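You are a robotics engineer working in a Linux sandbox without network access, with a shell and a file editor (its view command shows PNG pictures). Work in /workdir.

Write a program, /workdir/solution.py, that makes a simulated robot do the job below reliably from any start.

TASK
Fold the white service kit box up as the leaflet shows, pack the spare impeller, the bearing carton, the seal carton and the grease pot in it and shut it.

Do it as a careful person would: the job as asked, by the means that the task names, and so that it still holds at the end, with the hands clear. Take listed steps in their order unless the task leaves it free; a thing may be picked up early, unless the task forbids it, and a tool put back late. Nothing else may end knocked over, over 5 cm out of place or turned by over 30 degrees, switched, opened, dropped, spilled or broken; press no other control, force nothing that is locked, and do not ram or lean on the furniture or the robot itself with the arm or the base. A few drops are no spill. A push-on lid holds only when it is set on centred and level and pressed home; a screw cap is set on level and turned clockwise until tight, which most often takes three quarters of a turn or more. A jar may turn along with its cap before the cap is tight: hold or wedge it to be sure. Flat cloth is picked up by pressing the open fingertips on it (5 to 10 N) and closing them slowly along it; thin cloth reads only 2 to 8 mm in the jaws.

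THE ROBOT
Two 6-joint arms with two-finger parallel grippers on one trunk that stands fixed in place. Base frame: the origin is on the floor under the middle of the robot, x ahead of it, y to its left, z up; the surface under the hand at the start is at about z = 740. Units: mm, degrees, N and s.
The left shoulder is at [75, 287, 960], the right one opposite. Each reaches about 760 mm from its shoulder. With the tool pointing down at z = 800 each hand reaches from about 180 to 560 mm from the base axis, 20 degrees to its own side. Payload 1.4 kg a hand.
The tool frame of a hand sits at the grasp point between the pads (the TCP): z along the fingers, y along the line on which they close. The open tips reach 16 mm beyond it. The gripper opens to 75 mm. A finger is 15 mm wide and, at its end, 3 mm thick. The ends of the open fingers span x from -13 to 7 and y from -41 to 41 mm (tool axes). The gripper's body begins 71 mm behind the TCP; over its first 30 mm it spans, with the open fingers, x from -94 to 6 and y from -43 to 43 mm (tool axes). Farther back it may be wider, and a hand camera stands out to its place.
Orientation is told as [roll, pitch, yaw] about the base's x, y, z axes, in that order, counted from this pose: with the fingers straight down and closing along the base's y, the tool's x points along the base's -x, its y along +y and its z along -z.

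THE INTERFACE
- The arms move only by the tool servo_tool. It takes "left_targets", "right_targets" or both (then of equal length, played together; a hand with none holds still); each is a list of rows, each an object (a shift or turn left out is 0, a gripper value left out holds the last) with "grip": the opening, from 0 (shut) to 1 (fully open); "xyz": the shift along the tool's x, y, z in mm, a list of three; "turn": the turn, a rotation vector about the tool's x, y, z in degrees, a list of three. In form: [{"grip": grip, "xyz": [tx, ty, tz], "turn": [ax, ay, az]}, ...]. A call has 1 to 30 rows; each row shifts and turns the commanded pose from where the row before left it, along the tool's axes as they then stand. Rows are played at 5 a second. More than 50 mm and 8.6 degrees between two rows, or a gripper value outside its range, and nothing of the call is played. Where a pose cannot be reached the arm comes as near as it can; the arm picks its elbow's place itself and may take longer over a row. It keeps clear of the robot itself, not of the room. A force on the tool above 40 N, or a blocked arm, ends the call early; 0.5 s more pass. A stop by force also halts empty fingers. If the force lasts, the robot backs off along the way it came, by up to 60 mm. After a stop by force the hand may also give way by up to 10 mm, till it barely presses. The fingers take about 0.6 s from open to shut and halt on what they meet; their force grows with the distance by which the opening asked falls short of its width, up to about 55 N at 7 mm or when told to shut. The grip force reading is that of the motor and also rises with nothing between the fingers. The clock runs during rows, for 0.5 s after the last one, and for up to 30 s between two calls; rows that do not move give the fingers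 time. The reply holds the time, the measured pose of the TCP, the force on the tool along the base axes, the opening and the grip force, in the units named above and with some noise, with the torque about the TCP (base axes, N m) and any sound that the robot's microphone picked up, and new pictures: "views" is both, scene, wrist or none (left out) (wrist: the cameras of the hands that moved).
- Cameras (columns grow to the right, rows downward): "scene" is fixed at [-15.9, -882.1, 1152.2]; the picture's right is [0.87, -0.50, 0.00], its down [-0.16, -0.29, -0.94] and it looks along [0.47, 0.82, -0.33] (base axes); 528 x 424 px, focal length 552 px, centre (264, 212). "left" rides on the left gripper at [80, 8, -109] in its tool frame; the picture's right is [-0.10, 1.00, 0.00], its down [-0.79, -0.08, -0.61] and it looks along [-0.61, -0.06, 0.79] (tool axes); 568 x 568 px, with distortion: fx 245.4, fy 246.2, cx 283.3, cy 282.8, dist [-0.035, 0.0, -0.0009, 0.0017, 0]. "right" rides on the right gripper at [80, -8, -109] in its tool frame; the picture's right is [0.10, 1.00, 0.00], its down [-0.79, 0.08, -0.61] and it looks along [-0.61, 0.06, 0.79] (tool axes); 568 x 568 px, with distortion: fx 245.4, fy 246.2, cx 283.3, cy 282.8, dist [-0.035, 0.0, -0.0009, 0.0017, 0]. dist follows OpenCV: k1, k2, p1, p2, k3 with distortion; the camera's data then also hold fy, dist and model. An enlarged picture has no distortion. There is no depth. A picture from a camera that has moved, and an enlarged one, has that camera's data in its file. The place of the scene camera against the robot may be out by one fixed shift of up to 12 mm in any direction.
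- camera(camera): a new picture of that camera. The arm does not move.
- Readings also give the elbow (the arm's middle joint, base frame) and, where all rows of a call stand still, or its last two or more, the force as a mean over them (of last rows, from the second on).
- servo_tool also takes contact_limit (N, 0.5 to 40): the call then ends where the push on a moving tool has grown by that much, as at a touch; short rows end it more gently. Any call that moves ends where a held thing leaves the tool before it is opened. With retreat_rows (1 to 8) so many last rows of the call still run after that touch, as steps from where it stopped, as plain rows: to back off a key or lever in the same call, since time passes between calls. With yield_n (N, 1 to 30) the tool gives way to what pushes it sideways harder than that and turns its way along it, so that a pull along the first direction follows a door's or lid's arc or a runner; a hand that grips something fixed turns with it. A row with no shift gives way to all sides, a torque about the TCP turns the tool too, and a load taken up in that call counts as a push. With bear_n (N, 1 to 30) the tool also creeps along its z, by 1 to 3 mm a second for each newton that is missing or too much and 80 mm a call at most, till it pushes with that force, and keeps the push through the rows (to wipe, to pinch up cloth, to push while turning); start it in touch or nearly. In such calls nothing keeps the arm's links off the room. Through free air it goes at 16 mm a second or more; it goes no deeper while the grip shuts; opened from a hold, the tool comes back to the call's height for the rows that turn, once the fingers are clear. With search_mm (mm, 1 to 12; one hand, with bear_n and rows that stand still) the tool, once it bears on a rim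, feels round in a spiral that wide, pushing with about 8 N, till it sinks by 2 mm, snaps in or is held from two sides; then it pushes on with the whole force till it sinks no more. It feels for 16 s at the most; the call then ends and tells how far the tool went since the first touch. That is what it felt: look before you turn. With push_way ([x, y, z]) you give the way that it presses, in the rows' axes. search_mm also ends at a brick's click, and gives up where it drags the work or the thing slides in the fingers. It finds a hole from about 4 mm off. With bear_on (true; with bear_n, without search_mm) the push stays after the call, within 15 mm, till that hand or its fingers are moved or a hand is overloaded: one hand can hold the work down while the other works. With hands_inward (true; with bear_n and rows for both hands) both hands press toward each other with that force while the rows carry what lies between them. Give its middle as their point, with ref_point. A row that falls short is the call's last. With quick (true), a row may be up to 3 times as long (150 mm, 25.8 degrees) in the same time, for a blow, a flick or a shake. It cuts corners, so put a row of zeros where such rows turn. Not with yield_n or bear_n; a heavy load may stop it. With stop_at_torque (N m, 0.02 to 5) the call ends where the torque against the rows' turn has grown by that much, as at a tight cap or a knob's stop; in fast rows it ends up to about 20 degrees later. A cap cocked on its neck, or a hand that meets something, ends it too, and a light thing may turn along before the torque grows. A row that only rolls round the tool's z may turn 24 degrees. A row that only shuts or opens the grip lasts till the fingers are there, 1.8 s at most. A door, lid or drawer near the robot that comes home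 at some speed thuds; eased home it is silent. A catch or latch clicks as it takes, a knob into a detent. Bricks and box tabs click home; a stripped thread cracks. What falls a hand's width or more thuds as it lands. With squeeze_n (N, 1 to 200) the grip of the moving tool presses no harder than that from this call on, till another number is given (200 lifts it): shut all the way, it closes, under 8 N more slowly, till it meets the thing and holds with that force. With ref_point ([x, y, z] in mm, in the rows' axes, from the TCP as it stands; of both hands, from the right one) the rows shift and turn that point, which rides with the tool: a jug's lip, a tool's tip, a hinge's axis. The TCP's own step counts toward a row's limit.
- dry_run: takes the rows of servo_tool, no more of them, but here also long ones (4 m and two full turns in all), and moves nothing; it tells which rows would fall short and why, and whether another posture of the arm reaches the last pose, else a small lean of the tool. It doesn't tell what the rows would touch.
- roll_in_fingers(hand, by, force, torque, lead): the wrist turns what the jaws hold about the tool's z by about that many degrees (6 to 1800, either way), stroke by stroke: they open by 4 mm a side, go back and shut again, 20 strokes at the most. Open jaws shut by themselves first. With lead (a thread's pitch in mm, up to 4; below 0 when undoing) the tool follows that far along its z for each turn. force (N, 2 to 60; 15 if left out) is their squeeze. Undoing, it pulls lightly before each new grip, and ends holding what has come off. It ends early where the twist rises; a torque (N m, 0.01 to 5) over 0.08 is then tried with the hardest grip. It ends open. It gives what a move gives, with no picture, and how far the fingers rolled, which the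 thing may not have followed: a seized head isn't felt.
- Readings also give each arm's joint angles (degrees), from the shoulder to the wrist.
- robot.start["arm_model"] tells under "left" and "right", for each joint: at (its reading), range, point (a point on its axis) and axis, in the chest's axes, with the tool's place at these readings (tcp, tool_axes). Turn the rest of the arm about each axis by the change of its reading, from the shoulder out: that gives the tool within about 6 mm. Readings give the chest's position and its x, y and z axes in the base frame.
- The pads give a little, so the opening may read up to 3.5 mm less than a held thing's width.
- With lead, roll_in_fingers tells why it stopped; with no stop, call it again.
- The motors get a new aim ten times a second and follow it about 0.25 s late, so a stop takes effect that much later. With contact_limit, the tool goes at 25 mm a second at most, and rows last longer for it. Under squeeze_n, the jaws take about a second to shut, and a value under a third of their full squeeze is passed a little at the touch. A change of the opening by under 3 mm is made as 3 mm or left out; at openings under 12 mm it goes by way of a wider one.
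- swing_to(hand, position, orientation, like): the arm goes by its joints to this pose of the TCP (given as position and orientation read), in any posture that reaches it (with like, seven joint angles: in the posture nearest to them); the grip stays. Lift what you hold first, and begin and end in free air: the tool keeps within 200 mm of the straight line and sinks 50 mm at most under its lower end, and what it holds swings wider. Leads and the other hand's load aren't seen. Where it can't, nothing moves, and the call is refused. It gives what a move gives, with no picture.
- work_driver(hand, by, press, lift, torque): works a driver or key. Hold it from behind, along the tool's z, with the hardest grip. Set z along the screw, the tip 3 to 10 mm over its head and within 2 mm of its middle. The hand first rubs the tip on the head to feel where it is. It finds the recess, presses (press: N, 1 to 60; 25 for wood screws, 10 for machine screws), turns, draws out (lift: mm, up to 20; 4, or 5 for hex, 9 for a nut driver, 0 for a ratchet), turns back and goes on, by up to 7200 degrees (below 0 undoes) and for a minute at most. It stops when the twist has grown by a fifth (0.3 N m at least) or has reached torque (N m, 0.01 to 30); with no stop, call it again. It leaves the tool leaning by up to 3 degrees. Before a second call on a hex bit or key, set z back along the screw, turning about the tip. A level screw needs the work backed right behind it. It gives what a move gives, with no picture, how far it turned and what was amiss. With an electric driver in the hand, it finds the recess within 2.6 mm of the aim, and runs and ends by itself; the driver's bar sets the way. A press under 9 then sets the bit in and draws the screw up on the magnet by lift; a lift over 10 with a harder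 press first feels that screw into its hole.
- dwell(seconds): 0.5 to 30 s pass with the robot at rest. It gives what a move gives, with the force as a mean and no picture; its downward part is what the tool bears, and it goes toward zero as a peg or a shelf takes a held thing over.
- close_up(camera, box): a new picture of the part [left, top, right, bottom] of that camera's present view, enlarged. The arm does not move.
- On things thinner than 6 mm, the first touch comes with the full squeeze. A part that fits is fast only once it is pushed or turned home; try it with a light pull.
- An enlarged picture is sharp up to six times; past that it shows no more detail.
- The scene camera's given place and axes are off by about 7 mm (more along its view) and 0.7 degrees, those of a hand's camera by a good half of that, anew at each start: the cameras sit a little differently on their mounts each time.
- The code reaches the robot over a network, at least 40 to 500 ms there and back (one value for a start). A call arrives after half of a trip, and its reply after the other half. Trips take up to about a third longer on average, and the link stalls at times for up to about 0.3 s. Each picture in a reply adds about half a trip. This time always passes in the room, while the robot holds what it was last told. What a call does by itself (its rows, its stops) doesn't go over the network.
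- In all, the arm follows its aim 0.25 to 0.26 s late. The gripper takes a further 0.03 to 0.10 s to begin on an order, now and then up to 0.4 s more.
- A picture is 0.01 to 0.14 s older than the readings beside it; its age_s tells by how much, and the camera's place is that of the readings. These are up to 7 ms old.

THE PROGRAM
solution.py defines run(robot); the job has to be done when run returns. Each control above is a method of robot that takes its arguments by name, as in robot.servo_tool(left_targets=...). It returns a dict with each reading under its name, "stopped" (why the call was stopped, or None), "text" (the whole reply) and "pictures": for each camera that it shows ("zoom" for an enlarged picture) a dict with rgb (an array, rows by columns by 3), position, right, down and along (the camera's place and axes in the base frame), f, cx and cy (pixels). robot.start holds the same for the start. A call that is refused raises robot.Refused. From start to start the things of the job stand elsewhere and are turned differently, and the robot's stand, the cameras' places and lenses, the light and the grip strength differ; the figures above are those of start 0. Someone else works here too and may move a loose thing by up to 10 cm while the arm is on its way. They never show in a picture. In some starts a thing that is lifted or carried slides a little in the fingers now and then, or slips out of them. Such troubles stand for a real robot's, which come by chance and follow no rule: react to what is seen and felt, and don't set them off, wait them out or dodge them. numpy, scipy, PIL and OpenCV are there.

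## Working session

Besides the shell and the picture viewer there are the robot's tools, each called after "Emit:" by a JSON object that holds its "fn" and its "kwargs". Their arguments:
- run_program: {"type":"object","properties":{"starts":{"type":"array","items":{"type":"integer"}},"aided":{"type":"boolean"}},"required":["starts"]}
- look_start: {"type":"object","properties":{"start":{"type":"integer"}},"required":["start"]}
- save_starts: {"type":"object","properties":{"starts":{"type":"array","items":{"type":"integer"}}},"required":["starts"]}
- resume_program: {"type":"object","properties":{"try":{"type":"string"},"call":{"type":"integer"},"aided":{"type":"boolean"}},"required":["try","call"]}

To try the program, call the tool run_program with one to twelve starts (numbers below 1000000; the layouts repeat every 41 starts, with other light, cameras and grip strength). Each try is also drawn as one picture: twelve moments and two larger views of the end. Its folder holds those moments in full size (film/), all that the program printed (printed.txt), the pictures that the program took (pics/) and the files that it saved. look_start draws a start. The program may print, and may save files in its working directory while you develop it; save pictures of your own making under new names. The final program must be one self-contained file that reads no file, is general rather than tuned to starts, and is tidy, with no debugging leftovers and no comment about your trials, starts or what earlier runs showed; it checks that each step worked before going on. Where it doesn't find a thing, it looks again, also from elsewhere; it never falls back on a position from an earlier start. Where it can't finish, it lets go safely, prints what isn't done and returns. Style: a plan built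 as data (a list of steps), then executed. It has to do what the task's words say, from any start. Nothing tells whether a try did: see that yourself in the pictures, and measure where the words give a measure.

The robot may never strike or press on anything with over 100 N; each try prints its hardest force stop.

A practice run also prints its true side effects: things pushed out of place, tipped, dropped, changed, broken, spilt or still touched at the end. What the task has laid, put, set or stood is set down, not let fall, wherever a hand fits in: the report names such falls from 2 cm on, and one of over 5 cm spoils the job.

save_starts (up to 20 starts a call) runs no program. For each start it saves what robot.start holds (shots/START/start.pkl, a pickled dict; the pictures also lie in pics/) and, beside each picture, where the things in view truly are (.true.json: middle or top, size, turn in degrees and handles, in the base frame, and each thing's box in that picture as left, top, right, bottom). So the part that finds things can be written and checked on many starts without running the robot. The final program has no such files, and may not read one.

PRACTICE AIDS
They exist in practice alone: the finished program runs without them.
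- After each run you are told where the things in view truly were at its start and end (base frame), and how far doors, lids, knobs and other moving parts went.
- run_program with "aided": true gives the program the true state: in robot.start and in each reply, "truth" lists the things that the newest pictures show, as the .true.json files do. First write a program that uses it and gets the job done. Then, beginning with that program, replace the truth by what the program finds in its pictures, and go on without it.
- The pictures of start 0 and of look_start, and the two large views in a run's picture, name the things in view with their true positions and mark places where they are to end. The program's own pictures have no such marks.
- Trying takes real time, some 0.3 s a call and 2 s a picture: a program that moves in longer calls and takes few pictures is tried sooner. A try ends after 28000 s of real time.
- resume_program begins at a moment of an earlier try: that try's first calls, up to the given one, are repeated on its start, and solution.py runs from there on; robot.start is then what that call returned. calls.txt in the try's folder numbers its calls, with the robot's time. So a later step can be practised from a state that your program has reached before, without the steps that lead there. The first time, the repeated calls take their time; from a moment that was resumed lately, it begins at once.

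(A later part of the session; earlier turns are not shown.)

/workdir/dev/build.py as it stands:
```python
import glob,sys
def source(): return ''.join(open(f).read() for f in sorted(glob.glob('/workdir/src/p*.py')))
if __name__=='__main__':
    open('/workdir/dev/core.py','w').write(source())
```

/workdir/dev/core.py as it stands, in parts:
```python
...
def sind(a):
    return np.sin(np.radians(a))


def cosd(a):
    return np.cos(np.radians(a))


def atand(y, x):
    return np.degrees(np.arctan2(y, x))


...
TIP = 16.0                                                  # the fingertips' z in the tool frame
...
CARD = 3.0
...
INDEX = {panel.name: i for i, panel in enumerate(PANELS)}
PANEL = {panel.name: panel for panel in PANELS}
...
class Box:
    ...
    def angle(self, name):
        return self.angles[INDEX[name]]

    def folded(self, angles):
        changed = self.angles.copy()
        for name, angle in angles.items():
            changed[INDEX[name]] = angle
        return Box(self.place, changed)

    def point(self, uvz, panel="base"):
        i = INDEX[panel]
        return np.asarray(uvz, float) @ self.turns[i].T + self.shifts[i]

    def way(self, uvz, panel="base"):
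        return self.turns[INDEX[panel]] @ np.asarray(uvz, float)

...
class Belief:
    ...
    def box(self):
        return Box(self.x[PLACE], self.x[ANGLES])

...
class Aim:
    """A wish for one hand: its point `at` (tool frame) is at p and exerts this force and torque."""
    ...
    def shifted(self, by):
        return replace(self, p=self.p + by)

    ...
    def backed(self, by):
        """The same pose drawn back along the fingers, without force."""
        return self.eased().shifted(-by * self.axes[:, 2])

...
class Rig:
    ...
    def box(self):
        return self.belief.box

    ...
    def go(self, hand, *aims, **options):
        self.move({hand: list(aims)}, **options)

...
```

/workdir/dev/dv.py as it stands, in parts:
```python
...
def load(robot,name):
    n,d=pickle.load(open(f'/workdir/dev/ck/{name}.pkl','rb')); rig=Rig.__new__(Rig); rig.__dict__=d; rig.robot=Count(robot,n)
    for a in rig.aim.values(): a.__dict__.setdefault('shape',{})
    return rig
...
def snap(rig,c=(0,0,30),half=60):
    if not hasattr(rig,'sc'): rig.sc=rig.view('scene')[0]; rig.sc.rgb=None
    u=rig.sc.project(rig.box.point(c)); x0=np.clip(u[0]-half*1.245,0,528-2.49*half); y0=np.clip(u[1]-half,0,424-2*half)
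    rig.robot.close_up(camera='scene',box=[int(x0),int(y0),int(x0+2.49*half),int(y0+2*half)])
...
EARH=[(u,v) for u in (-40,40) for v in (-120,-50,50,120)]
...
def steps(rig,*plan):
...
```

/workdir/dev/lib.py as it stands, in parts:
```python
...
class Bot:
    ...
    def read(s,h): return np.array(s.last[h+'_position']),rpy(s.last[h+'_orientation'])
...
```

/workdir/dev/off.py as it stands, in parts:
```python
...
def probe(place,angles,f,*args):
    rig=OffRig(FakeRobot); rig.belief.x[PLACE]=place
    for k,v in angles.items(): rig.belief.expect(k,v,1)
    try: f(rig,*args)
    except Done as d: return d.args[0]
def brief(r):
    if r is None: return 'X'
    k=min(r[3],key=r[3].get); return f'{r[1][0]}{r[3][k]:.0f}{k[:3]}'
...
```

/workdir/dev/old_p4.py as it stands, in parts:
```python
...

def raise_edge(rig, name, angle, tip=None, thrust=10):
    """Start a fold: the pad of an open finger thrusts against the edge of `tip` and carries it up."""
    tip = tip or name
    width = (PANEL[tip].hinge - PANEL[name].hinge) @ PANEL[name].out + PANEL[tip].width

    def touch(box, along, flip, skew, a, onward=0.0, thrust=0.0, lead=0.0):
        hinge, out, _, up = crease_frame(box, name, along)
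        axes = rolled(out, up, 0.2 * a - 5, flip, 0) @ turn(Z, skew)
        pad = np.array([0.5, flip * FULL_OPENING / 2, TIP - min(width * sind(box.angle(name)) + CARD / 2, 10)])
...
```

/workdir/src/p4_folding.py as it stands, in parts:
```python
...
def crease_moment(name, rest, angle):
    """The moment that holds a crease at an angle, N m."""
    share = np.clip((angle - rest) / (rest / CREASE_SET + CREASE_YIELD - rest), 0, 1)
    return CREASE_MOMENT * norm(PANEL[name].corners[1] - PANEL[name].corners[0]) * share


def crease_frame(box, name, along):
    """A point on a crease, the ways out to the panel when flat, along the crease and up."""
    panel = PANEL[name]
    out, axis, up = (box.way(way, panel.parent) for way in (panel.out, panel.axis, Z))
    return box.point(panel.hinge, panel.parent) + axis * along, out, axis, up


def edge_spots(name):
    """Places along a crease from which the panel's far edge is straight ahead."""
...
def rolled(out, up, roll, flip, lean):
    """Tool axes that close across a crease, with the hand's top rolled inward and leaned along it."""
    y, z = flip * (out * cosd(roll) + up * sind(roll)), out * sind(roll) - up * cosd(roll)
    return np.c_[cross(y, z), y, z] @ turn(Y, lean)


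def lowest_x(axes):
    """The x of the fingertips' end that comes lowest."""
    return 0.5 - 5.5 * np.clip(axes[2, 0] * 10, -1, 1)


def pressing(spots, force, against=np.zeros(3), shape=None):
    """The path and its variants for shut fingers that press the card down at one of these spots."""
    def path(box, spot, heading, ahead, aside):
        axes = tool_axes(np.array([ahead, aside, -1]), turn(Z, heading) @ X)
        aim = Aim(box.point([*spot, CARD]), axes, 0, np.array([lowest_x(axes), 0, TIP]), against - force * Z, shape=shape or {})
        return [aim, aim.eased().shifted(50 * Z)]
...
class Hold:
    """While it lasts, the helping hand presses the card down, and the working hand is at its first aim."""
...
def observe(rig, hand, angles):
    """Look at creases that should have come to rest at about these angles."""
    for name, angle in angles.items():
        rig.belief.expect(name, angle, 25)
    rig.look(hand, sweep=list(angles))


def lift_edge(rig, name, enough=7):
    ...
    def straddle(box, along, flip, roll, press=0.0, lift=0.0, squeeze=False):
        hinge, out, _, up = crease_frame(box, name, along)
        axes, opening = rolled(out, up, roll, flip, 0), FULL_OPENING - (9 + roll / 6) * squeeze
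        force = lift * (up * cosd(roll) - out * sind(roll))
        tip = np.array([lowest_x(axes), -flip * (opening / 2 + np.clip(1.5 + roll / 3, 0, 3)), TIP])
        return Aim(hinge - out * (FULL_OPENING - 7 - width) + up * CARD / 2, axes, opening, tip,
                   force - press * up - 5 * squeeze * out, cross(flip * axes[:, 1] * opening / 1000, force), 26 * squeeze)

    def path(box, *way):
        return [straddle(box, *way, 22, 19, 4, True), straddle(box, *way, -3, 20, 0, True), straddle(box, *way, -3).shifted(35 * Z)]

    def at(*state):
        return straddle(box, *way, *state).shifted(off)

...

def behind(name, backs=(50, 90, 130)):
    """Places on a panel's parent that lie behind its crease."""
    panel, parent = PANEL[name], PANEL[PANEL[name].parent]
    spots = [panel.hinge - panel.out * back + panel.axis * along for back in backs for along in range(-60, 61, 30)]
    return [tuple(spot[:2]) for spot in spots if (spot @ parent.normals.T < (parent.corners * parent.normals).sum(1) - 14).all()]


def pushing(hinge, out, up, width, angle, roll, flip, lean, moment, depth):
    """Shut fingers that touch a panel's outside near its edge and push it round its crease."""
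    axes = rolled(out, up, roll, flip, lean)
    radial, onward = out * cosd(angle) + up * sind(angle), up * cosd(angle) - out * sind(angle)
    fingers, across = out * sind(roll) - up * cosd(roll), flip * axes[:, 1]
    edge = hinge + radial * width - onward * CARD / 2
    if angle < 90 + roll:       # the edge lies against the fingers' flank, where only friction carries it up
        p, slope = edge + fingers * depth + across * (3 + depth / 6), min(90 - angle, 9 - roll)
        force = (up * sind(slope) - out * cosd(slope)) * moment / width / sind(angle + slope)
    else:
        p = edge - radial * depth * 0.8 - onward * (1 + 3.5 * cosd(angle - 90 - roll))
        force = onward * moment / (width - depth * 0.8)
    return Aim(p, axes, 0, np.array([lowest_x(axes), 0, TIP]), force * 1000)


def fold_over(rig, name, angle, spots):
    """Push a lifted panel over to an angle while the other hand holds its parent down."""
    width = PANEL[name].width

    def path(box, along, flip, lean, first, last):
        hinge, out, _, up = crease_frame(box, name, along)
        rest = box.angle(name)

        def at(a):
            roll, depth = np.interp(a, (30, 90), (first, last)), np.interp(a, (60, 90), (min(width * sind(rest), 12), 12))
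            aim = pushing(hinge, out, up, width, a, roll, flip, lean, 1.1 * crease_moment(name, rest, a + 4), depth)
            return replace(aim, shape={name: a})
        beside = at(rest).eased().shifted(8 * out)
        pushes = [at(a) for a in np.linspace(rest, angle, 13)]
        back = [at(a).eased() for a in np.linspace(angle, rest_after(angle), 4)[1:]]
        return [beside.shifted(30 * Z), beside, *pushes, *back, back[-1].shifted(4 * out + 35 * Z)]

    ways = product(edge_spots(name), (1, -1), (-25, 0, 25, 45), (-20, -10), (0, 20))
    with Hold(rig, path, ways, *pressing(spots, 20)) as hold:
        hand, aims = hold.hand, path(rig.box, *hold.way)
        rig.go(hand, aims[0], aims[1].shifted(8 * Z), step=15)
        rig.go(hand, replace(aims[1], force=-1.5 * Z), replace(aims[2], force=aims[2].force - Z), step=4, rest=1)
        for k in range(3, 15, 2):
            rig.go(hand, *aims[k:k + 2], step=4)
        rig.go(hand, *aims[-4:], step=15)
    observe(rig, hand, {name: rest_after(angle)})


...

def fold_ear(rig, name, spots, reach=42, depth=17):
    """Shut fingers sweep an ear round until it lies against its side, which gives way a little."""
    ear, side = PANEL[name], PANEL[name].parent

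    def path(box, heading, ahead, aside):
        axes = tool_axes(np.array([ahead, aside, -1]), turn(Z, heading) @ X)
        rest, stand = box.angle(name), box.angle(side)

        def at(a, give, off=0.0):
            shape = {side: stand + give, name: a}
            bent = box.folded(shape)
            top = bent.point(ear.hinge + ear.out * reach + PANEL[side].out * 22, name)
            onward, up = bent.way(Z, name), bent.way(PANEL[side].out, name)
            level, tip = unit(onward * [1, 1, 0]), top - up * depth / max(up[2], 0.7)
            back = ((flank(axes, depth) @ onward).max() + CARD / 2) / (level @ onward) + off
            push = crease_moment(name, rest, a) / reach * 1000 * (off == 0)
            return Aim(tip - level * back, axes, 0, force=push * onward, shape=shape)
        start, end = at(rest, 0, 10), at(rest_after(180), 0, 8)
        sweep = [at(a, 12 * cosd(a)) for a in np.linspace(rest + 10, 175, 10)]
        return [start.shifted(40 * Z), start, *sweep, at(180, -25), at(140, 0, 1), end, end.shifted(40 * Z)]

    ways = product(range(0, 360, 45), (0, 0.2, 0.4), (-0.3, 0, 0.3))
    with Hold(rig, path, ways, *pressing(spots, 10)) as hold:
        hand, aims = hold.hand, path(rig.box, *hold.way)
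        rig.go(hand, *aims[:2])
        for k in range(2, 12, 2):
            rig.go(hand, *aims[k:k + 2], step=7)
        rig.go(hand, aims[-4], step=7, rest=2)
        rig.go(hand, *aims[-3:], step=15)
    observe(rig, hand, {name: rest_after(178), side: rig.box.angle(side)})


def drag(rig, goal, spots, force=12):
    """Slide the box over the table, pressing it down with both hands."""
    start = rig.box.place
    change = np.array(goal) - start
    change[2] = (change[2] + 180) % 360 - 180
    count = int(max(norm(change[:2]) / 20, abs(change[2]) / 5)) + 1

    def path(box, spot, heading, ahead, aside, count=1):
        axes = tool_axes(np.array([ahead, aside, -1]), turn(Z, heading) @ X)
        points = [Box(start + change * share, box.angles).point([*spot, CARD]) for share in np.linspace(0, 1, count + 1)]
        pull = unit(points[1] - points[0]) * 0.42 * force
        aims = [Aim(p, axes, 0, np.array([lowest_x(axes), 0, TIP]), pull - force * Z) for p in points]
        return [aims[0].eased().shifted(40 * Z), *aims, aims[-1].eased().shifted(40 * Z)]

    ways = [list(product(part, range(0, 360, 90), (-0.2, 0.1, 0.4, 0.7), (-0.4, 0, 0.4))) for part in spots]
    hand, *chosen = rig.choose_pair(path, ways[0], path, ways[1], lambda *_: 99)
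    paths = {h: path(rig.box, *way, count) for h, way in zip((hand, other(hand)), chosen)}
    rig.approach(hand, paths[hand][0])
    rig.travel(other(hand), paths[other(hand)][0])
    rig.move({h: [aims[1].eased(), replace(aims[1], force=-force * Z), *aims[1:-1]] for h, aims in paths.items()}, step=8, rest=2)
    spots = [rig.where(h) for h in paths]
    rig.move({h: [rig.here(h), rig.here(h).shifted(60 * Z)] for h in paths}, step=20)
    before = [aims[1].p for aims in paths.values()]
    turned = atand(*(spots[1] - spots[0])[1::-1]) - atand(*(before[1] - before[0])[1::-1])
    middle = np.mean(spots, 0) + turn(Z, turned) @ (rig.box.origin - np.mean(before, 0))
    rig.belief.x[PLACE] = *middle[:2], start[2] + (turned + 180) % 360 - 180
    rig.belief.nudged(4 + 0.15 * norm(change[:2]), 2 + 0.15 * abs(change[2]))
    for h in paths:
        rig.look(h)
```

```bash
cd /workdir; dev/lg | sed -n '1,200p' | grep -v " drag " | sed -E 's/ (land|lift_edge|fold_over|fold_ear|__exit__) / /; s/ r-?[0-9]+,-?[0-9]+,-?[0-9]+//' | awk 'NR<=62 || NR>=106' | cut -c1-110
```

```text
  pair ('left', ((50, -120), 90, 0.1, 0), ((50, 220), 270, 0.1, 0.4))
  choose ('right', ((-49.79999999999804), 1))
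61 r@86,50,11 e6,0,-2 F0,1,0 w75/0
62 r@84,48,4 e4,-2,1 F0,0,-7 w75/0
63 r@83,47,5 e-1,0,1 F6,0,-17 w74/0
64 r@88,49,3 e4,1,-1 F-6,-1,-22 w60/7 box417,31,741,180,0
65 r@88,49,3 e4,1,-1 F-7,-1,-23 w60/7
66 r@86,49,2 e2,1,-2 F-5,-1,-16 w58/12 RS=8
67 r@86,49,2 e2,1,-2 F-6,-2,-17 w58/10 box418,31,741,-180,0 RS=14
68 r@86,50,2 e2,2,-2 F-7,-2,-18 w57/7 RS=21
69 r@86,50,1 e2,2,-3 F-8,-2,-16 w54/8 RS=28
70 r@83,46,43 e-1,-2,-1 F1,1,1 w75/0 box423,31,741,180,0 RS=10
73 r@85,45,83 e-3,-4,4 F1,0,1 w75/0
  pair ('right', ((-49.79999999999804), 1, -25, -10, 0), (((6.500000000003524), (-29.999999999998824)), 135, -
78 l@7,-31,12 e1,-1,-1 F0,0,-1 w0/42
79 l@8,-31,2 e2,-1,-1 F-1,2,-4 w0/42
80 l@8,-30,3 e0,1,1 F2,0,-20 w0/42
82 r@163,52,3 e5,3,-4 F1,0,0 w0/38
83 r@161,51,1 e11,1,1 F-6,-3,-8 w0/37
84 r@144,50,16 e0,0,-1 F-7,0,4 w0/38 box423,31,741,-180,0 RS=25
85 r@137,51,27 e4,1,-4 F-6,0,3 w0/38 RS=40
86 r@121,50,41 e3,1,2 F-8,-3,-3 w0/38 RS=64
87 r@83,49,45 e-17,-1,2 F-5,-2,1 w0/38 box425,31,741,-180,0 RS=109
88 r@72,49,40 e-13,-1,-2 F-5,-2,-1 w0/38 RS=123
89 r@64,48,34 e-7,-2,0 F-5,-1,-2 w0/38 RS=135 RBE=-1 RFE=-1
90 r@121,48,75 e-2,-2,2 F0,-1,1 w0/38 RS=70
91 l@4,-32,72 e-4,0,1 F0,0,1 w0/42
  pair ('left', ((0, -120), 90, -0.2, -0.4), ((0, 220), 270, -0.2, 0.4))
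  pair ('left', ((0, -50), 90, 0.1, -0.4), ((50, 220), 270, -0.2, 0))
  choose ('left', ((-49.79999999999804), 1))
114 l@-78,-49,11 e1,1,-2 F0,0,-1 w74/0
115 l@-81,-47,2 e-1,3,-1 F0,0,-7 w74/0
116 l@-81,-48,4 e0,-1,1 F-8,2,-22 w74/0
117 l@-85,-47,2 e-5,0,0 F5,1,-17 w59/7
118 l@-85,-47,2 e-5,0,0 F6,0,-19 w59/7
119 l@-76,-46,1 e4,1,-1 F4,-1,-11 w39/0 box336,34,741,-179,0
120 l@-76,-47,0 e5,1,-2 F5,-1,-13 w39/0
121 l@-77,-46,-1 e4,1,-3 F7,-1,-12 w38/0
122 l@-72,-47,-4 e9,0,-6 F6,0,-13 w35/0 box333,34,741,-179,0
123 l@-79,-46,42 e2,2,-1 F-4,2,-1 w75/0 box330,33,741,-179,0
126 l@-78,-51,12 e2,-1,-1 F0,0,-1 w75/0
127 l@-77,-49,3 e2,1,0 F-1,1,-7 w75/0
128 l@-77,-49,3 e1,0,0 F-3,1,-16 w74/0
129 l@-83,-48,2 e-6,1,-1 F6,1,-19 w65/9
130 l@-83,-48,2 e-6,1,-1 F6,1,-19 w65/9
131 l@-80,-48,2 e-3,1,-2 F6,-1,-14 w65/7 LS=9
132 l@-74,-48,0 e4,1,-3 F5,-1,-13 w49/0 box328,33,741,-179,0 LS=0
133 l@-70,-48,-1 e8,1,-4 F5,-2,-14 w38/0
134 l@-68,-49,-4 e10,0,-7 F7,-1,-13 w35/0
135 l@-76,-48,43 e1,1,0 F-3,2,0 w75/0 box325,32,741,-179,0
138 l@-79,-50,11 e1,-1,-2 F0,0,-1 w75/0
139 l@-81,-49,2 e-1,1,-1 F0,0,-7 w75/0
140 l@-80,-48,3 e0,1,1 F-7,2,-22 w74/0
141 l@-85,-47,2 e-5,2,0 F6,1,-17 w60/19
142 l@-84,-48,1 e-4,1,-1 F6,0,-20 w60/6
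143 l@-83,-47,2 e-2,2,-1 F6,-1,-13 w60/10 LS=7
144 l@-82,-48,2 e-2,1,-1 F6,0,-15 w60/8 LS=14
145 l@-79,-48,1 e1,1,-2 F7,-1,-14 w59/8 box322,32,741,-179,0 LS=19
146 l@-69,-48,-3 e12,1,-6 F5,-2,-14 w37/0 LS=3
147 l@-78,-50,42 e2,-1,-1 F-3,1,0 w75/0 box319,32,741,-179,0
150 l@-79,-51,12 e0,-1,-1 F0,1,0 w75/0
151 l@-80,-49,3 e-1,0,0 F0,1,-6 w75/0
  pair ('left', ((-50, -50), 90, 0.1, -0.4), ((-50, 220), 270, 0.1, 0))
  pair ('left', ((0, -120), 90, 0.1, -0.4), ((50, 160), 270, -0.2, 0.4))
  pair ('left', (225, 0, -0.3), ((-40, -50), 225, -0.2, 0.8))
231 r@-38,-49,9 e2,1,-4 F0,1,-1 w0/42
232 r@-37,-49,3 e3,1,0 F-1,-2,-4 w0/42
233 r@-37,-49,3 e0,0,0 F3,1,-9 w0/43
235 l@148,-127,27 e2,-3,-1 F1,0,-1 w0/38
236 l@90,-122,38 e-7,6,3 F-3,0,0 w0/38 RFE=27 RS=86
237 l@72,-105,43 e0,2,2 F-2,2,0 w0/38 RFE=63 RS=82
238 l@71,-82,47 e1,0,2 F-2,1,0 w0/37 RFE=103 RS=76
239 l@84,-58,39 e2,-1,0 F1,1,-2 w0/38 RFE=138 RS=60
240 l@102,-46,24 e2,-4,-2 F1,1,-2 w0/38 RFE=172 RS=52
241 l@104,-45,17 e-2,-4,0 F1,2,-4 w0/38 RS=39
242 l@64,-96,88 e-3,-1,4 F0,0,1 w0/37 RFE=96 RS=54
243 r@-37,-49,73 e-1,0,0 F-1,-2,0 w0/43
  pair ('right', (135, 0, 0.3), ((-40, 50), 135, -0.2, -0.8))
250 l@-38,47,10 e2,-3,-3 F-1,0,-1 w0/38
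251 l@-37,47,3 e3,-3,0 F1,1,-3 w0/38
252 l@-37,47,2 e0,0,-1 F3,-2,-8 w0/38
254 r@157,126,21 e3,2,-2 F2,0,0 w0/42
255 r@99,122,39 e-6,-7,4 F-3,-1,-1 w0/42 RBE=19 RS=81
256 r@80,106,46 e-2,-3,2 F-2,-2,1 w0/42 RBE=58 RS=77
257 r@79,80,49 e-1,-3,2 F-2,-1,0 w0/42 RBE=110 RS=69
258 r@88,56,38 e-1,-2,0 F1,-1,-2 w0/42 RBE=147 RS=58
259 r@100,43,20 e-4,1,0 F2,-1,-4 w0/42 RBE=172 RS=46
260 r@105,42,15 e-4,1,3 F1,-2,-5 w0/42 RS=24
261 r@74,91,89 e-3,-4,1 F0,0,2 w0/43 RBE=96 RS=50
262 l@-39,46,75 e-2,-1,2 F0,-1,1 w0/38
```

```bash
cd /workdir
python3 - <<'E'
o=open('dev/old_p4.py').read(); s=open('src/p4_folding.py').read()
r=o[o.index('def raise_edge'):o.index('def behind')]
s=s.replace('def behind',r+'def behind')
s=s.replace("ways = product(edge_spots(name), (1, -1), (-25, 0, 25, 45), (-20, -10), (0, 20))","ways = product(edge_spots(name), (1, -1), (-25, 0, 25, 45), np.array([-30, -20]) + max(rig.box.angle(name), 10), (0, 20))")
s=s.replace("def fold_ear(rig, name, spots, reach=42, depth=17):","def fold_ear(rig, name, spots, last=168, reach=42):")
s=s.replace("            shape = {side: stand + give, name: a}\n","            shape, depth = {side: stand + give, name: a}, np.interp(a, (90, 150), (17, 30))\n")
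s=s.replace("sweep = [at(a, 12 * cosd(a)) for a in np.linspace(rest + 10, 175, 10)]","sweep = [at(a, 4 + 10 * cosd(a)) for a in np.linspace(rest + 10, last, 10)]")
s=s.replace("*sweep, at(180, -25), at(140, 0, 1), end,","*sweep, at(140, 0, 1), end,")
s=s.replace("        rig.go(hand, aims[-4], step=7, rest=2)\n","")
open('src/p4_folding.py','w').write(s)
E
python3 dev/build.py
cat > solution.py <<'E'
import sys; sys.path.insert(0,'/workdir/dev')
from dv import *
def run(robot):
    rig=load(robot,'nfold')
    N,F='right side','left side'
    steps(rig,(goto,(350,35,180)),('far',),(raise_edge,F,60),('flift',),(fold_over,F,135,behind(F,(50,90))),('ffold',),
      (goto,(390,30,180)),('sides',),*[(fold_ear,n,EARH) for n in INDEX if 'ear' in n],('ears',))
E
```

```text
(no output)
```

Emit:
{"fn": "resume_program", "kwargs": {"try": "034_start0", "call": 94, "aided": true}}

```text
start 0: the program ran to its end; ended at 225 s after 17 calls; force stops 0; side effects: none; picture: runs/035_start0/film.png
truly, at the start (base frame, mm): white service kit box middle [428.0, 18.0, 741.0], turned -175.0 degrees; spare impeller middle [639.0, 179.0, 749.0], turned 109.0 degrees; white service kit box inside top [428.0, 16.0, 743.0], turned -175.0 degrees; bearing carton middle [424.0, 270.0, 748.0], turned -92.0 degrees; seal carton middle [508.0, -498.0, 749.0], turned -111.0 degrees; grease pot middle [302.0, -366.0, 749.0], turned -155.0 degrees; white service kit box right lid wing middle [334.0, -213.0, 741.0], turned to 0.0 degrees (shut 90.0, open 0.0); white service kit box lid middle [446.0, -201.0, 741.0], turned to 0.0 degrees (shut 90.0, open 0.0); white service kit box lid flap middle [454.0, -303.0, 741.0], turned to 0.0 degrees (shut 90.0, open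 0.0); white service kit box right back ear middle [315.0, -104.0, 741.0], turned to 0.0 degrees (shut 90.0, open 0.0); white service kit box right front ear middle [297.0, 120.0, 741.0], turned to -0.0 degrees (shut 90.0, open 0.0); white service kit box back wall middle [437.0, -94.0, 741.0], turned to -0.0 degrees (shut 90.0, open 0.0); white service kit box right side middle [306.0, 8.0, 741.0], turned to 0.0 degrees (shut 90.0, open 0.0); white service kit box left lid wing middle [557.0, -195.0, 741.0], turned to 0.0 degrees (shut 90.0, open 0.0); white service kit box front wall middle [419.0, 130.0, 741.0], turned to -0.0 degrees (shut 90.0, open 0.0); white service kit box wall top middle [416.0, 158.0, 741.0], turned to -0.0 degrees (shut 90.0, open 0.0)
truly, at the end (base frame, mm): white service kit box middle [347.0, 34.0, 742.0], turned -179.0 degrees; spare impeller middle [639.0, 179.0, 749.0], turned 109.0 degrees; white service kit box inside top [347.0, 32.0, 743.0], turned -179.0 degrees; bearing carton middle [424.0, 270.0, 748.0], turned -92.0 degrees; seal carton middle [508.0, -498.0, 749.0], turned -111.0 degrees; grease pot middle [302.0, -366.0, 749.0], turned -155.0 degrees; white service kit box front wall middle [345.0, 146.0, 742.0], turned to -0.0 degrees (shut 90.0, open 0.0); white service kit box wall top middle [345.0, 175.0, 742.0], turned to 0.7 degrees (shut 90.0, open 0.0); white service kit box lid middle [350.0, -185.0, 741.0], turned to 0.1 degrees (shut 90.0, open 0.0); white service kit box inner wall middle [345.0, 203.0, 742.0], turned to -0.0 degrees (shut 90.0, open 0.0); white service kit box right lid wing middle [238.0, -190.0, 742.0], turned to 0.3 degrees (shut 90.0, open 0.0); white service kit box right front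 ear middle [239.0, 145.0, 765.0], turned to -1.2 degrees (shut 90.0, open 0.0); white service kit box right back ear middle [242.0, -79.0, 765.0], turned to -1.2 degrees (shut 90.0, open 0.0); white service kit box back wall middle [348.0, -78.0, 742.0], turned to -0.1 degrees (shut 90.0, open 0.0); white service kit box lid flap middle [351.0, -288.0, 742.0], turned to 0.2 degrees (shut 90.0, open 0.0); white service kit box left front ear middle [467.0, 148.0, 742.0], turned to 0.2 degrees (shut 90.0, open 0.0)
truly, parts that move: white service kit box right lid wing turns from 90 (shut) to 0 (open) degrees: 0 at the start, 0 to 0.3 on the way, 0.3 at the end; white service kit box lid turns from 90 (shut) to 0 (open) degrees: 0 at the start, -0.2 to 0.1 on the way, 0.1 at the end; white service kit box lid flap turns from 90 (shut) to 0 (open) degrees: 0 at the start, 0 to 0.2 on the way, 0.2 at the end; white service kit box right back ear turns from 90 (shut) to 0 (open) degrees: 0 at the start, -1.3 to 0.1 on the way, -1.2 at the end; white service kit box right front ear turns from 90 (shut) to 0 (open) degrees: -0 at the start, -1.3 to 0.3 on the way, -1.2 at the end; white service kit box back wall turns from 90 (shut) to 0 (open) degrees: -0 at the start, -0.1 to 0.2 on the way, -0.1 at the end; white service kit box right side turns from 90 (shut) to 0 (open) degrees: 0 at the start, 0 to 135.2 on the way, 69.5 at the end; white service kit box left lid wing turns from 90 (shut) to 0 (open) degrees: 0 at the start, 0 to 0.3 on the way, 0.3 at the end
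t223 goto  d(1,2,-0.4)@347,34,-179
CK far 035_start0 call 111 t 222.9
TROUBLE raise_edge ['left side'] the arms can't do that together where the box lies
```

```bash
cd /workdir/dev; cat > t13.py <<'E'
from off import *
from multiprocessing import Pool
N,F='right side','left side'
def f(pl): return pl,'far',brief(probe(pl,{},raise_edge,F,60)),brief(probe(pl,{F:28},fold_over,F,135,behind(F,(50,90)))),'near',brief(probe(pl,{F:69},lift_edge,N)),brief(probe(pl,{F:69,N:8},fold_over,N,135,behind(N,(50,90)))),brief(probe(pl,{F:69,N:18},fold_over,N,135,behind(N,(50,90))))
if __name__=='__main__':
  for r in Pool(2).imap(f,[(x,y,180) for x in (345,365,385,405,420) for y in (0,50,100)]): print(*r)
E
time python3 t13.py
```

```text
(345, 0, 180) far X l10twi near X X X
(345, 50, 180) far r0joi r10twi near X X X
(345, 100, 180) far l4gap r8twi near X X X
(365, 0, 180) far l4gap r8twi near l12bod X X
(365, 50, 180) far l5Hbo r8twi near r12bod X X
(365, 100, 180) far l7gap r8twi near l12bod X X
(385, 0, 180) far l8joi l8twi near l15loa X X
(385, 50, 180) far l9gap r8twi near l15loa X X
(385, 100, 180) far l7gap l8twi near l14loa X X
(405, 0, 180) far l1joi l8lea near l13loa l3bod r8twi
(405, 50, 180) far l6lea l8lea near l13loa r3bod r8twi
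(405, 100, 180) far l6Hlo l8Hlo near l13loa r3bod r8twi
(420, 0, 180) far X X near l13loa r6twi l8twi
(420, 50, 180) far X X near l13loa r6twi r8twi
(420, 100, 180) far X X near l13loa r10gap r8twi
real	2m32.321s
user	4m29.174s
sys	0m28.607s
```

```bash
cd /workdir; cat > solution.py <<'E'
import sys; sys.path.insert(0,'/workdir/dev')
from dv import *
def run(robot):
    rig=load(robot,'canon')
    N,F='right side','left side'
    steps(rig,(goto,(385,38,180)),('far',),(raise_edge,F,60),('flift',),(fold_over,F,135,behind(F,(50,90))),('ffold',),(goto,(416,35,180)),(lift_edge,N),(fold_over,N,135,behind(N,(50,90))),
      ('sides',),(goto,(395,30,180)),*[(fold_ear,n,EARH) for n in INDEX if 'ear' in n],('ears',))
E
```

```text
(no output)
```

Emit:
{"fn": "resume_program", "kwargs": {"try": "027_start0", "call": 48, "aided": true}}

```text
start 0: the program ran to its end; ended at 461 s after 183 calls; force stops 0; side effects: none; picture: runs/036_start0/film.png
truly, at the start (base frame, mm): white service kit box middle [428.0, 18.0, 741.0], turned -175.0 degrees; spare impeller middle [639.0, 179.0, 749.0], turned 109.0 degrees; white service kit box inside top [428.0, 16.0, 743.0], turned -175.0 degrees; bearing carton middle [424.0, 270.0, 748.0], turned -92.0 degrees; seal carton middle [508.0, -498.0, 749.0], turned -111.0 degrees; grease pot middle [302.0, -366.0, 749.0], turned -155.0 degrees; white service kit box right lid wing middle [334.0, -213.0, 741.0], turned to 0.0 degrees (shut 90.0, open 0.0); white service kit box lid middle [446.0, -201.0, 741.0], turned to 0.0 degrees (shut 90.0, open 0.0); white service kit box lid flap middle [454.0, -303.0, 741.0], turned to 0.0 degrees (shut 90.0, open 0.0); white service kit box right back ear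 middle [315.0, -104.0, 741.0], turned to 0.0 degrees (shut 90.0, open 0.0); white service kit box right front ear middle [297.0, 120.0, 741.0], turned to -0.0 degrees (shut 90.0, open 0.0); white service kit box back wall middle [437.0, -94.0, 741.0], turned to -0.0 degrees (shut 90.0, open 0.0); white service kit box right side middle [306.0, 8.0, 741.0], turned to 0.0 degrees (shut 90.0, open 0.0); white service kit box left lid wing middle [557.0, -195.0, 741.0], turned to 0.0 degrees (shut 90.0, open 0.0); white service kit box front wall middle [419.0, 130.0, 741.0], turned to -0.0 degrees (shut 90.0, open 0.0); white service kit box wall top middle [416.0, 158.0, 741.0], turned to -0.0 degrees (shut 90.0, open 0.0)
truly, at the end (base frame, mm): white service kit box middle [390.0, 34.0, 741.0], turned -180.0 degrees; spare impeller middle [639.0, 179.0, 749.0], turned 109.0 degrees; white service kit box inside top [390.0, 33.0, 743.0], turned -180.0 degrees; bearing carton middle [424.0, 270.0, 748.0], turned -92.0 degrees; seal carton middle [508.0, -498.0, 749.0], turned -111.0 degrees; grease pot middle [302.0, -366.0, 749.0], turned -155.0 degrees; white service kit box left back ear middle [476.0, -48.0, 778.0], turned to 89.6 degrees (shut 90.0, open 0.0); white service kit box right front ear middle [305.0, 117.0, 778.0], turned to 88.8 degrees (shut 90.0, open 0.0); white service kit box right side middle [280.0, 33.0, 764.0], turned to 59.1 degrees (shut 90.0, open 0.0); white service kit box front wall middle [389.0, 147.0, 742.0], turned to 0.0 degrees (shut 90.0, open 0.0); white service kit box back wall middle [391.0, -78.0, 742.0], turned to 0.0 degrees (shut 90.0, open 0.0); white service kit box left side middle [500.0, 35.0, 763.0], turned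 to 57.9 degrees (shut 90.0, open 0.0); white service kit box wall top middle [389.0, 175.0, 742.0], turned to 0.6 degrees (shut 90.0, open 0.0); white service kit box left front ear middle [474.0, 118.0, 779.0], turned to 89.5 degrees (shut 90.0, open 0.0); white service kit box inner wall middle [389.0, 204.0, 742.0], turned to -0.0 degrees (shut 90.0, open 0.0); white service kit box right back ear middle [306.0, -50.0, 778.0], turned to 89.5 degrees (shut 90.0, open 0.0)
truly, parts that move: white service kit box right lid wing turns from 90 (shut) to 0 (open) degrees: 0 at the start, 0 to 0.3 on the way, 0.3 at the end; white service kit box lid turns from 90 (shut) to 0 (open) degrees: 0 at the start, -0.1 to 0.1 on the way, 0 at the end; white service kit box lid flap turns from 90 (shut) to 0 (open) degrees: 0 at the start, 0 to 0.5 on the way, 0.4 at the end; white service kit box right back ear turns from 90 (shut) to 0 (open) degrees: 0 at the start, -1.3 to 172 on the way, 89.5 at the end; white service kit box right front ear turns from 90 (shut) to 0 (open) degrees: -0 at the start, -1.3 to 172 on the way, 88.8 at the end; white service kit box back wall turns from 90 (shut) to 0 (open) degrees: -0 at the start, -0.1 to 0.1 on the way, 0 at the end; white service kit box right side turns from 90 (shut) to 0 (open) degrees: 0 at the start, 0 to 135.1 on the way, 59.1 at the end; white service kit box left lid wing turns from 90 (shut) to 0 (open) degrees: 0 at the start, 0 to 0.3 on the way, 0.2 at the end
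t115 goto  d(1,2,-0.3)@383,38,-180
CK far 036_start0 call 57 t 115.4
t154 raise_edge left side LS=38/38 d(-1,2,0.2)@382,39,-180
CK flift 036_start0 call 79 t 154.2
t202 fold_over left side LS=74/73 d(0,2,-0.1)@381,39,-180
CK ffold 036_start0 call 100 t 201.6
t220 goto  d(1,3,-0.5)@417,33,-179
t253 lift_edge right side RS=10/10 d(-1,4,-0.5)@420,33,-179
t295 fold_over right side RS=69/69 d(-2,1,-0.2)@424,33,-178
CK sides 036_start0 call 146 t 294.9
t312 goto  d(1,3,-0.4)@388,32,-179
t349 fold_ear right front ear RFE=89/89 RS=61/61 d(-0,3,-0.0)@388,32,-179
t385 fold_ear right back ear RBE=90/90 RS=59/59 d(-1,3,-0.5)@388,32,-179
t421 fold_ear left front ear LFE=90/90 LS=64/64 d(0,4,0.4)@390,34,-180
t460 fold_ear left back ear LBE=90/90 LS=58/58 d(-1,3,0.4)@390,34,-180
CK ears 036_start0 call 231 t 460.1
```

```bash
cd /workdir
python3 - <<'E'
s=open('src/p4_folding.py').read()
a=s.index('def pushing'); b=s.index('def fold_over')
s=s[:a]+'''def pushing(box, name, along, roll, flip, lean, need, depth, opening=0):
    """A finger whose back touches a panel's outside near its edge; `need` N at the edge turn the panel."""
    panel = PANEL[name]
    out, radial, onward = box.way(panel.out), box.way(panel.out, name), box.way(Z, name)
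    angle = (atand(radial[2], radial @ out) + 45) % 360 - 45
    edge = box.point(panel.hinge + panel.axis * along + panel.out * panel.width - Z * CARD / 2, name)
    axes = rolled(out, Z, roll, flip, lean)
    if angle < 90 + roll:       # the edge lies against the finger's back, where only friction carries it up
        p = edge + (out * sind(roll) - Z * cosd(roll)) * depth + flip * axes[:, 1] * (3 + depth / 6)
        slope = min(90 - angle, 9 - roll)
        force = (Z * sind(slope) - out * cosd(slope)) * need / sind(angle + slope)
    else:
        p = edge - radial * depth * 0.8 - onward * (1 + 3.5 * cosd(angle - 90 - roll))
        force = onward * need * panel.width / (panel.width - depth * 0.8)
    return Aim(p, axes, opening, np.array([lowest_x(axes), -flip * opening / 2, TIP]), force)


'''+s[b:]
s=s.replace('''        hinge, out, _, up = crease_frame(box, name, along)
        rest = box.angle(name)

        def at(a):
            roll, depth''','''        rest, out = box.angle(name), box.way(PANEL[name].out)

        def at(a):
            roll, depth''')
s=s.replace('''            aim = pushing(hinge, out, up, width, a, roll, flip, lean, 1.1 * crease_moment(name, rest, a + 4), depth)
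            return replace(aim, shape={name: a})''','''            need = 1100 * crease_moment(name, rest, a + 4) / width
            return replace(pushing(box.folded({name: a}), name, along, roll, flip, lean, need, depth), shape={name: a})''')
s=s.replace("def drag",'''def roll_front(rig, opening=58):
    """Push the front wall up and the inner wall over it, then squeeze the two until the tabs click."""
    names = "front wall", "wall top", "inner wall"

    def path(box, along, flip, lean, roll):
        rest, out = [box.angle(name) for name in names], box.way(PANEL["front wall"].out)

        def push(angles, need):
            shape = dict(zip(names, angles))
            tilt = np.interp(sum(angles), (40, 120), (-10, roll))
            return replace(pushing(box.folded(shape), "inner wall", along, tilt, flip, lean, need, 14, opening), shape=shape)

        def straddle(v, z, gap, inner, down=0, bite=0):
            axes = rolled(out, Z, 0, flip, lean)
            return Aim(box.point([along * PANEL["inner wall"].axis[0], v, z]), axes, gap, np.array([lowest_x(axes), 0, TIP]),
                       -down * Z, bite=bite, shape=dict(zip(names, (90, 90, inner))))
        beside = push(rest, 0).shifted(10 * out)
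        rising = [push((a, rest[1] + 4, rest[2] + 3), 2.5) for a in np.linspace(rest[0] + 10, 90, 5)]
        over = [push((90, a, 10), 5) for a in np.linspace(15, 80, 5)]
        down = [straddle(-69, 40, opening, 20, 6), straddle(-73, 27, 44, 45, 7), straddle(-79, 16, 28, 65, 5)]
        shut, free = straddle(-83, 14, 10, 90, 2, 10), straddle(-83, 16, 40, 90)
        return [beside.shifted(40 * Z), beside, *rising, *over, *down, shut, free, free.backed(70)]

    ways = product((-15, 15), (1, -1), (-20, 0, 20), (0, 10))
    with Hold(rig, path, ways, *pressing([(u, v) for u in (-20, 0, 20) for v in (30, 50)], 18)) as hold:
        hand, aims = hold.hand, path(rig.box, *hold.way)
        rig.go(hand, *aims[:2])
        for aim in aims[2:-3]:
            rig.go(hand, aim, step=6)
        rig.go(hand, aims[-3], rest=3, squeeze_n=40)
        rig.go(hand, *aims[-2:], step=15, squeeze_n=200)
    observe(rig, hand, dict.fromkeys(names, 90))


def drag''')
open('src/p4_folding.py','w').write(s)
E
python3 dev/build.py; cd dev; cat > t13.py <<'E'
from off import *
S={'left side':58,'right side':58,**{n:90 for n in INDEX if 'ear' in n}}
for pl in ((390,34,180),(390,100,180)):
  print(brief(probe(pl,S,raise_edge,'front wall',60,'inner wall',6)),brief(probe(pl,{**S,'front wall':30},roll_front)))
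E
time python3 t13.py; cd ..; cat > solution.py <<'E'
import sys; sys.path.insert(0,'/workdir/dev')
from dv import *
def run(robot):
    rig=load(robot,'ears')
    steps(rig,(raise_edge,'front wall',55,'inner wall',6),('fraised',),(roll_front,),('front',)); snap(rig,(0,-40,30),50)
E
```

```text
l14Hlo l2car
l10Hlo l2car
real	0m4.797s
user	0m4.671s
sys	0m0.105s
```

Emit:
{"fn": "resume_program", "kwargs": {"try": "036_start0", "call": 231, "aided": true}}

```text
start 0: the program ran to its end; ended at 539 s after 54 calls; force stops 0; side effects: sk box inner is still touched; picture: runs/037_start0/film.png
truly, at the start (base frame, mm): white service kit box middle [428.0, 18.0, 741.0], turned -175.0 degrees; spare impeller middle [639.0, 179.0, 749.0], turned 109.0 degrees; white service kit box inside top [428.0, 16.0, 743.0], turned -175.0 degrees; bearing carton middle [424.0, 270.0, 748.0], turned -92.0 degrees; seal carton middle [508.0, -498.0, 749.0], turned -111.0 degrees; grease pot middle [302.0, -366.0, 749.0], turned -155.0 degrees; white service kit box right lid wing middle [334.0, -213.0, 741.0], turned to 0.0 degrees (shut 90.0, open 0.0); white service kit box lid middle [446.0, -201.0, 741.0], turned to 0.0 degrees (shut 90.0, open 0.0); white service kit box lid flap middle [454.0, -303.0, 741.0], turned to 0.0 degrees (shut 90.0, open 0.0); white service kit box right back ear middle [315.0, -104.0, 741.0], turned to 0.0 degrees (shut 90.0, open 0.0); white service kit box right front ear middle [297.0, 120.0, 741.0], turned to -0.0 degrees (shut 90.0, open 0.0); white service kit box back wall middle [437.0, -94.0, 741.0], turned to -0.0 degrees (shut 90.0, open 0.0); white service kit box right side middle [306.0, 8.0, 741.0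], turned to 0.0 degrees (shut 90.0, open 0.0); white service kit box left lid wing middle [557.0, -195.0, 741.0], turned to 0.0 degrees (shut 90.0, open 0.0); white service kit box front wall middle [419.0, 130.0, 741.0], turned to -0.0 degrees (shut 90.0, open 0.0); white service kit box wall top middle [416.0, 158.0, 741.0], turned to -0.0 degrees (shut 90.0, open 0.0)
truly, at the end (base frame, mm): white service kit box middle [390.0, 34.0, 741.0], turned -180.0 degrees; spare impeller middle [639.0, 179.0, 749.0], turned 109.0 degrees; white service kit box inside top [390.0, 32.0, 743.0], turned -180.0 degrees; bearing carton middle [424.0, 269.0, 748.0], turned -91.0 degrees; seal carton middle [508.0, -498.0, 749.0], turned -111.0 degrees; grease pot middle [302.0, -366.0, 749.0], turned -155.0 degrees; white service kit box wall top middle [390.0, 111.0, 789.0], turned to 131.1 degrees (shut 90.0, open 0.0); white service kit box front wall middle [390.0, 117.0, 767.0], turned to 97.3 degrees (shut 90.0, open 0.0); white service kit box inner wall middle [390.0, 95.0, 767.0], turned to 5.9 degrees (shut 90.0, open 0.0); white service kit box right back ear middle [303.0, -52.0, 779.0], turned to 86.1 degrees (shut 90.0, open 0.0); white service kit box left front ear middle [495.0, 89.0, 766.0], turned to 168.1 degrees (shut 90.0, open 0.0); white service kit box back wall middle [390.0, -79.0, 742.0], turned to 0.1 degrees (shut 90.0, open 0.0); white service kit box left side middle [501.0, 34.0, 763.0], turned to 56.5 degrees (shut 90.0, open 0.0); white service kit box right side middle [279.0, 33.0, 763.0], turned to 55.8 degrees (shut 90.0, open 0.0); white service kit box left back ear middle [477.0, -50.0, 779.0], turned to 89.5 degrees (shut 90.0,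 open 0.0); white service kit box right front ear middle [284.0, 88.0, 766.0], turned to 167.9 degrees (shut 90.0, open 0.0)
truly, parts that move: white service kit box right lid wing turns from 90 (shut) to 0 (open) degrees: 0 at the start, 0 to 0.3 on the way, 0.3 at the end; white service kit box lid turns from 90 (shut) to 0 (open) degrees: 0 at the start, -0.1 to 0.1 on the way, 0 at the end; white service kit box lid flap turns from 90 (shut) to 0 (open) degrees: 0 at the start, 0 to 0.5 on the way, 0.4 at the end; white service kit box right back ear turns from 90 (shut) to 0 (open) degrees: 0 at the start, -1.3 to 172 on the way, 86.1 at the end; white service kit box right front ear turns from 90 (shut) to 0 (open) degrees: -0 at the start, -1.3 to 172 on the way, 167.9 at the end; white service kit box back wall turns from 90 (shut) to 0 (open) degrees: -0 at the start, -0.1 to 0.1 on the way, 0.1 at the end; white service kit box right side turns from 90 (shut) to 0 (open) degrees: 0 at the start, 0 to 135.1 on the way, 55.8 at the end; white service kit box left lid wing turns from 90 (shut) to 0 (open) degrees: 0 at the start, 0 to 0.3 on the way, 0.2 at the end
t503 raise_edge front wall FW=18/18 LBE=90/90 LFE=89/89 LS=58/58 RBE=86/86 RFE=89/89 RS=59/59 d(-1,3,0.0)@390,34,-180
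CK fraised 037_start0 call 262 t 503.4
ODD 283 stopped in row 3 (left hand): the held thing left the tool; the commanded pose is now the measured one []
TROUBLE roll_front [] stopped in row 3 (left hand): the held thing left the tool; the commanded pose is now the measured one
```

```bash
cd /workdir; cat > dev/ls <<'E'
#!/bin/bash
/workdir/dev/lg $1 | grep -v -E " (drag|land|__exit__) " | sed -E 's/^([0-9]+) [a-z_<>]+ /\1 /; s/ r-?[0-9]+,-?[0-9]+,-?[0-9]+//' | cut -c1-130
E
chmod +x dev/ls; dev/ls
```

```text
  pair ('left', ((-18.159999999999243), 1, -12), (((59.999999999997655), (43.39999999999492)), 180, -0.2, 0.4))
239 l@17,-203,8 e-1,-3,-2 F1,0,0 w75/0
240 l@17,-203,0 e-1,-3,-1 F1,0,-6 w75/0
241 l@16,-194,1 e-2,-2,-1 F-3,2,-2 w75/1
242 l@16,-194,1 e-2,-2,-1 F-3,6,-3 w75/1
243 l@16,-194,11 e-2,-2,3 F-1,5,1 w75/2 IW=1 WT=2 FW=4
244 l@16,-193,18 e-2,-1,1 F0,6,2 w75/1 IW=3 WT=4 FW=6
245 l@16,-191,25 e-2,0,2 F0,7,1 w75/1 IW=5 WT=6 FW=8
246 l@16,-189,32 e-2,0,1 F1,6,1 w75/1 IW=7 WT=8 FW=10
247 l@17,-186,39 e-2,0,0 F0,8,0 w75/1 IW=9 WT=10 FW=12
248 l@16,-183,44 e-2,1,0 F0,6,1 w75/1 IW=10 WT=12 FW=14
249 l@16,-180,50 e-2,1,0 F0,6,0 w75/1 WT=13 FW=16
250 l@16,-177,56 e-2,1,0 F0,6,1 w75/1 FW=20
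251 l@16,-173,62 e-2,2,1 F-1,6,-1 w75/1 FW=24
252 l@17,-168,68 e-2,2,0 F0,5,0 w75/2 FW=28
253 l@17,-164,72 e-2,1,0 F1,5,-1 w75/1 FW=31
254 l@16,-158,78 e-2,3,1 F-1,4,-2 w75/1 FW=36
255 l@16,-153,82 e-2,2,-1 F-2,6,-3 w75/1 FW=40
256 l@16,-149,85 e-2,2,-1 F-2,5,-3 w75/1 FW=42
257 l@16,-144,88 e-2,3,-1 F-3,6,-3 w75/1 FW=46
258 l@15,-202,70 e-3,-2,-1 F3,-1,0 w75/0 IW=0 WT=0 FW=18
  pair ('left', (15, 1, 0, 0), ((20, 50), 135, 0.1, 0.4))
270 l@-13,-203,26 e2,-2,9 F0,1,-7 w58/0
271 l@-14,-183,46 e1,-2,6 F-1,4,-1 w57/0 WT=2 FW=27
272 l@-15,-168,68 e0,-4,5 F-1,5,0 w57/0 IW=4 WT=5 FW=38
273 l@-15,-143,87 e0,-2,7 F-1,3,0 w58/0 IW=7 WT=8 FW=52
274 l@-16,-112,97 e-1,3,6 F-1,2,-1 w58/0 FW=72
275 l@-16,-81,98 e-1,6,1 F-3,2,0 w58/0 WT=7 FW=89 LFE=91 RFE=91
276 l@-16,-58,93 e-1,17,-2 F-3,4,-1 w58/0 WT=10 FW=101 LFE=112 RFE=112
277 l@-16,-48,89 e-1,15,-1 F-3,2,-3 w58/0 IW=11 WT=13 FW=104 LFE=124 RFE=124
278 l@-18,-40,79 e-3,12,-2 F-3,2,-4 w58/0 WT=14 FW=110 LFE=146 RFE=146
279 l@-18,-32,68 e-3,14,-1 F-2,0,-5 w58/0 IW=13 WT=28 FW=112 LFE=149 RS=57 RFE=148
280 l@-18,-29,54 e-3,14,-3 F1,-1,-6 w58/1 WT=50
281 l@-18,-57,35 e-3,12,-5 F0,-2,-5 w58/1 WT=74 IW=12 FW=114 LFE=160 RFE=159
282 l@-18,-58,21 e-3,15,-6 F-1,-3,-6 w44/2 WT=100 IW=10 LFE=172 RS=56 LS=56 RFE=172
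283 l@-19,-71,22 e0,0,0 F0,0,-1 w29/0 WT=131 FW=98 IW=6 LFE=168 RFE=168
```

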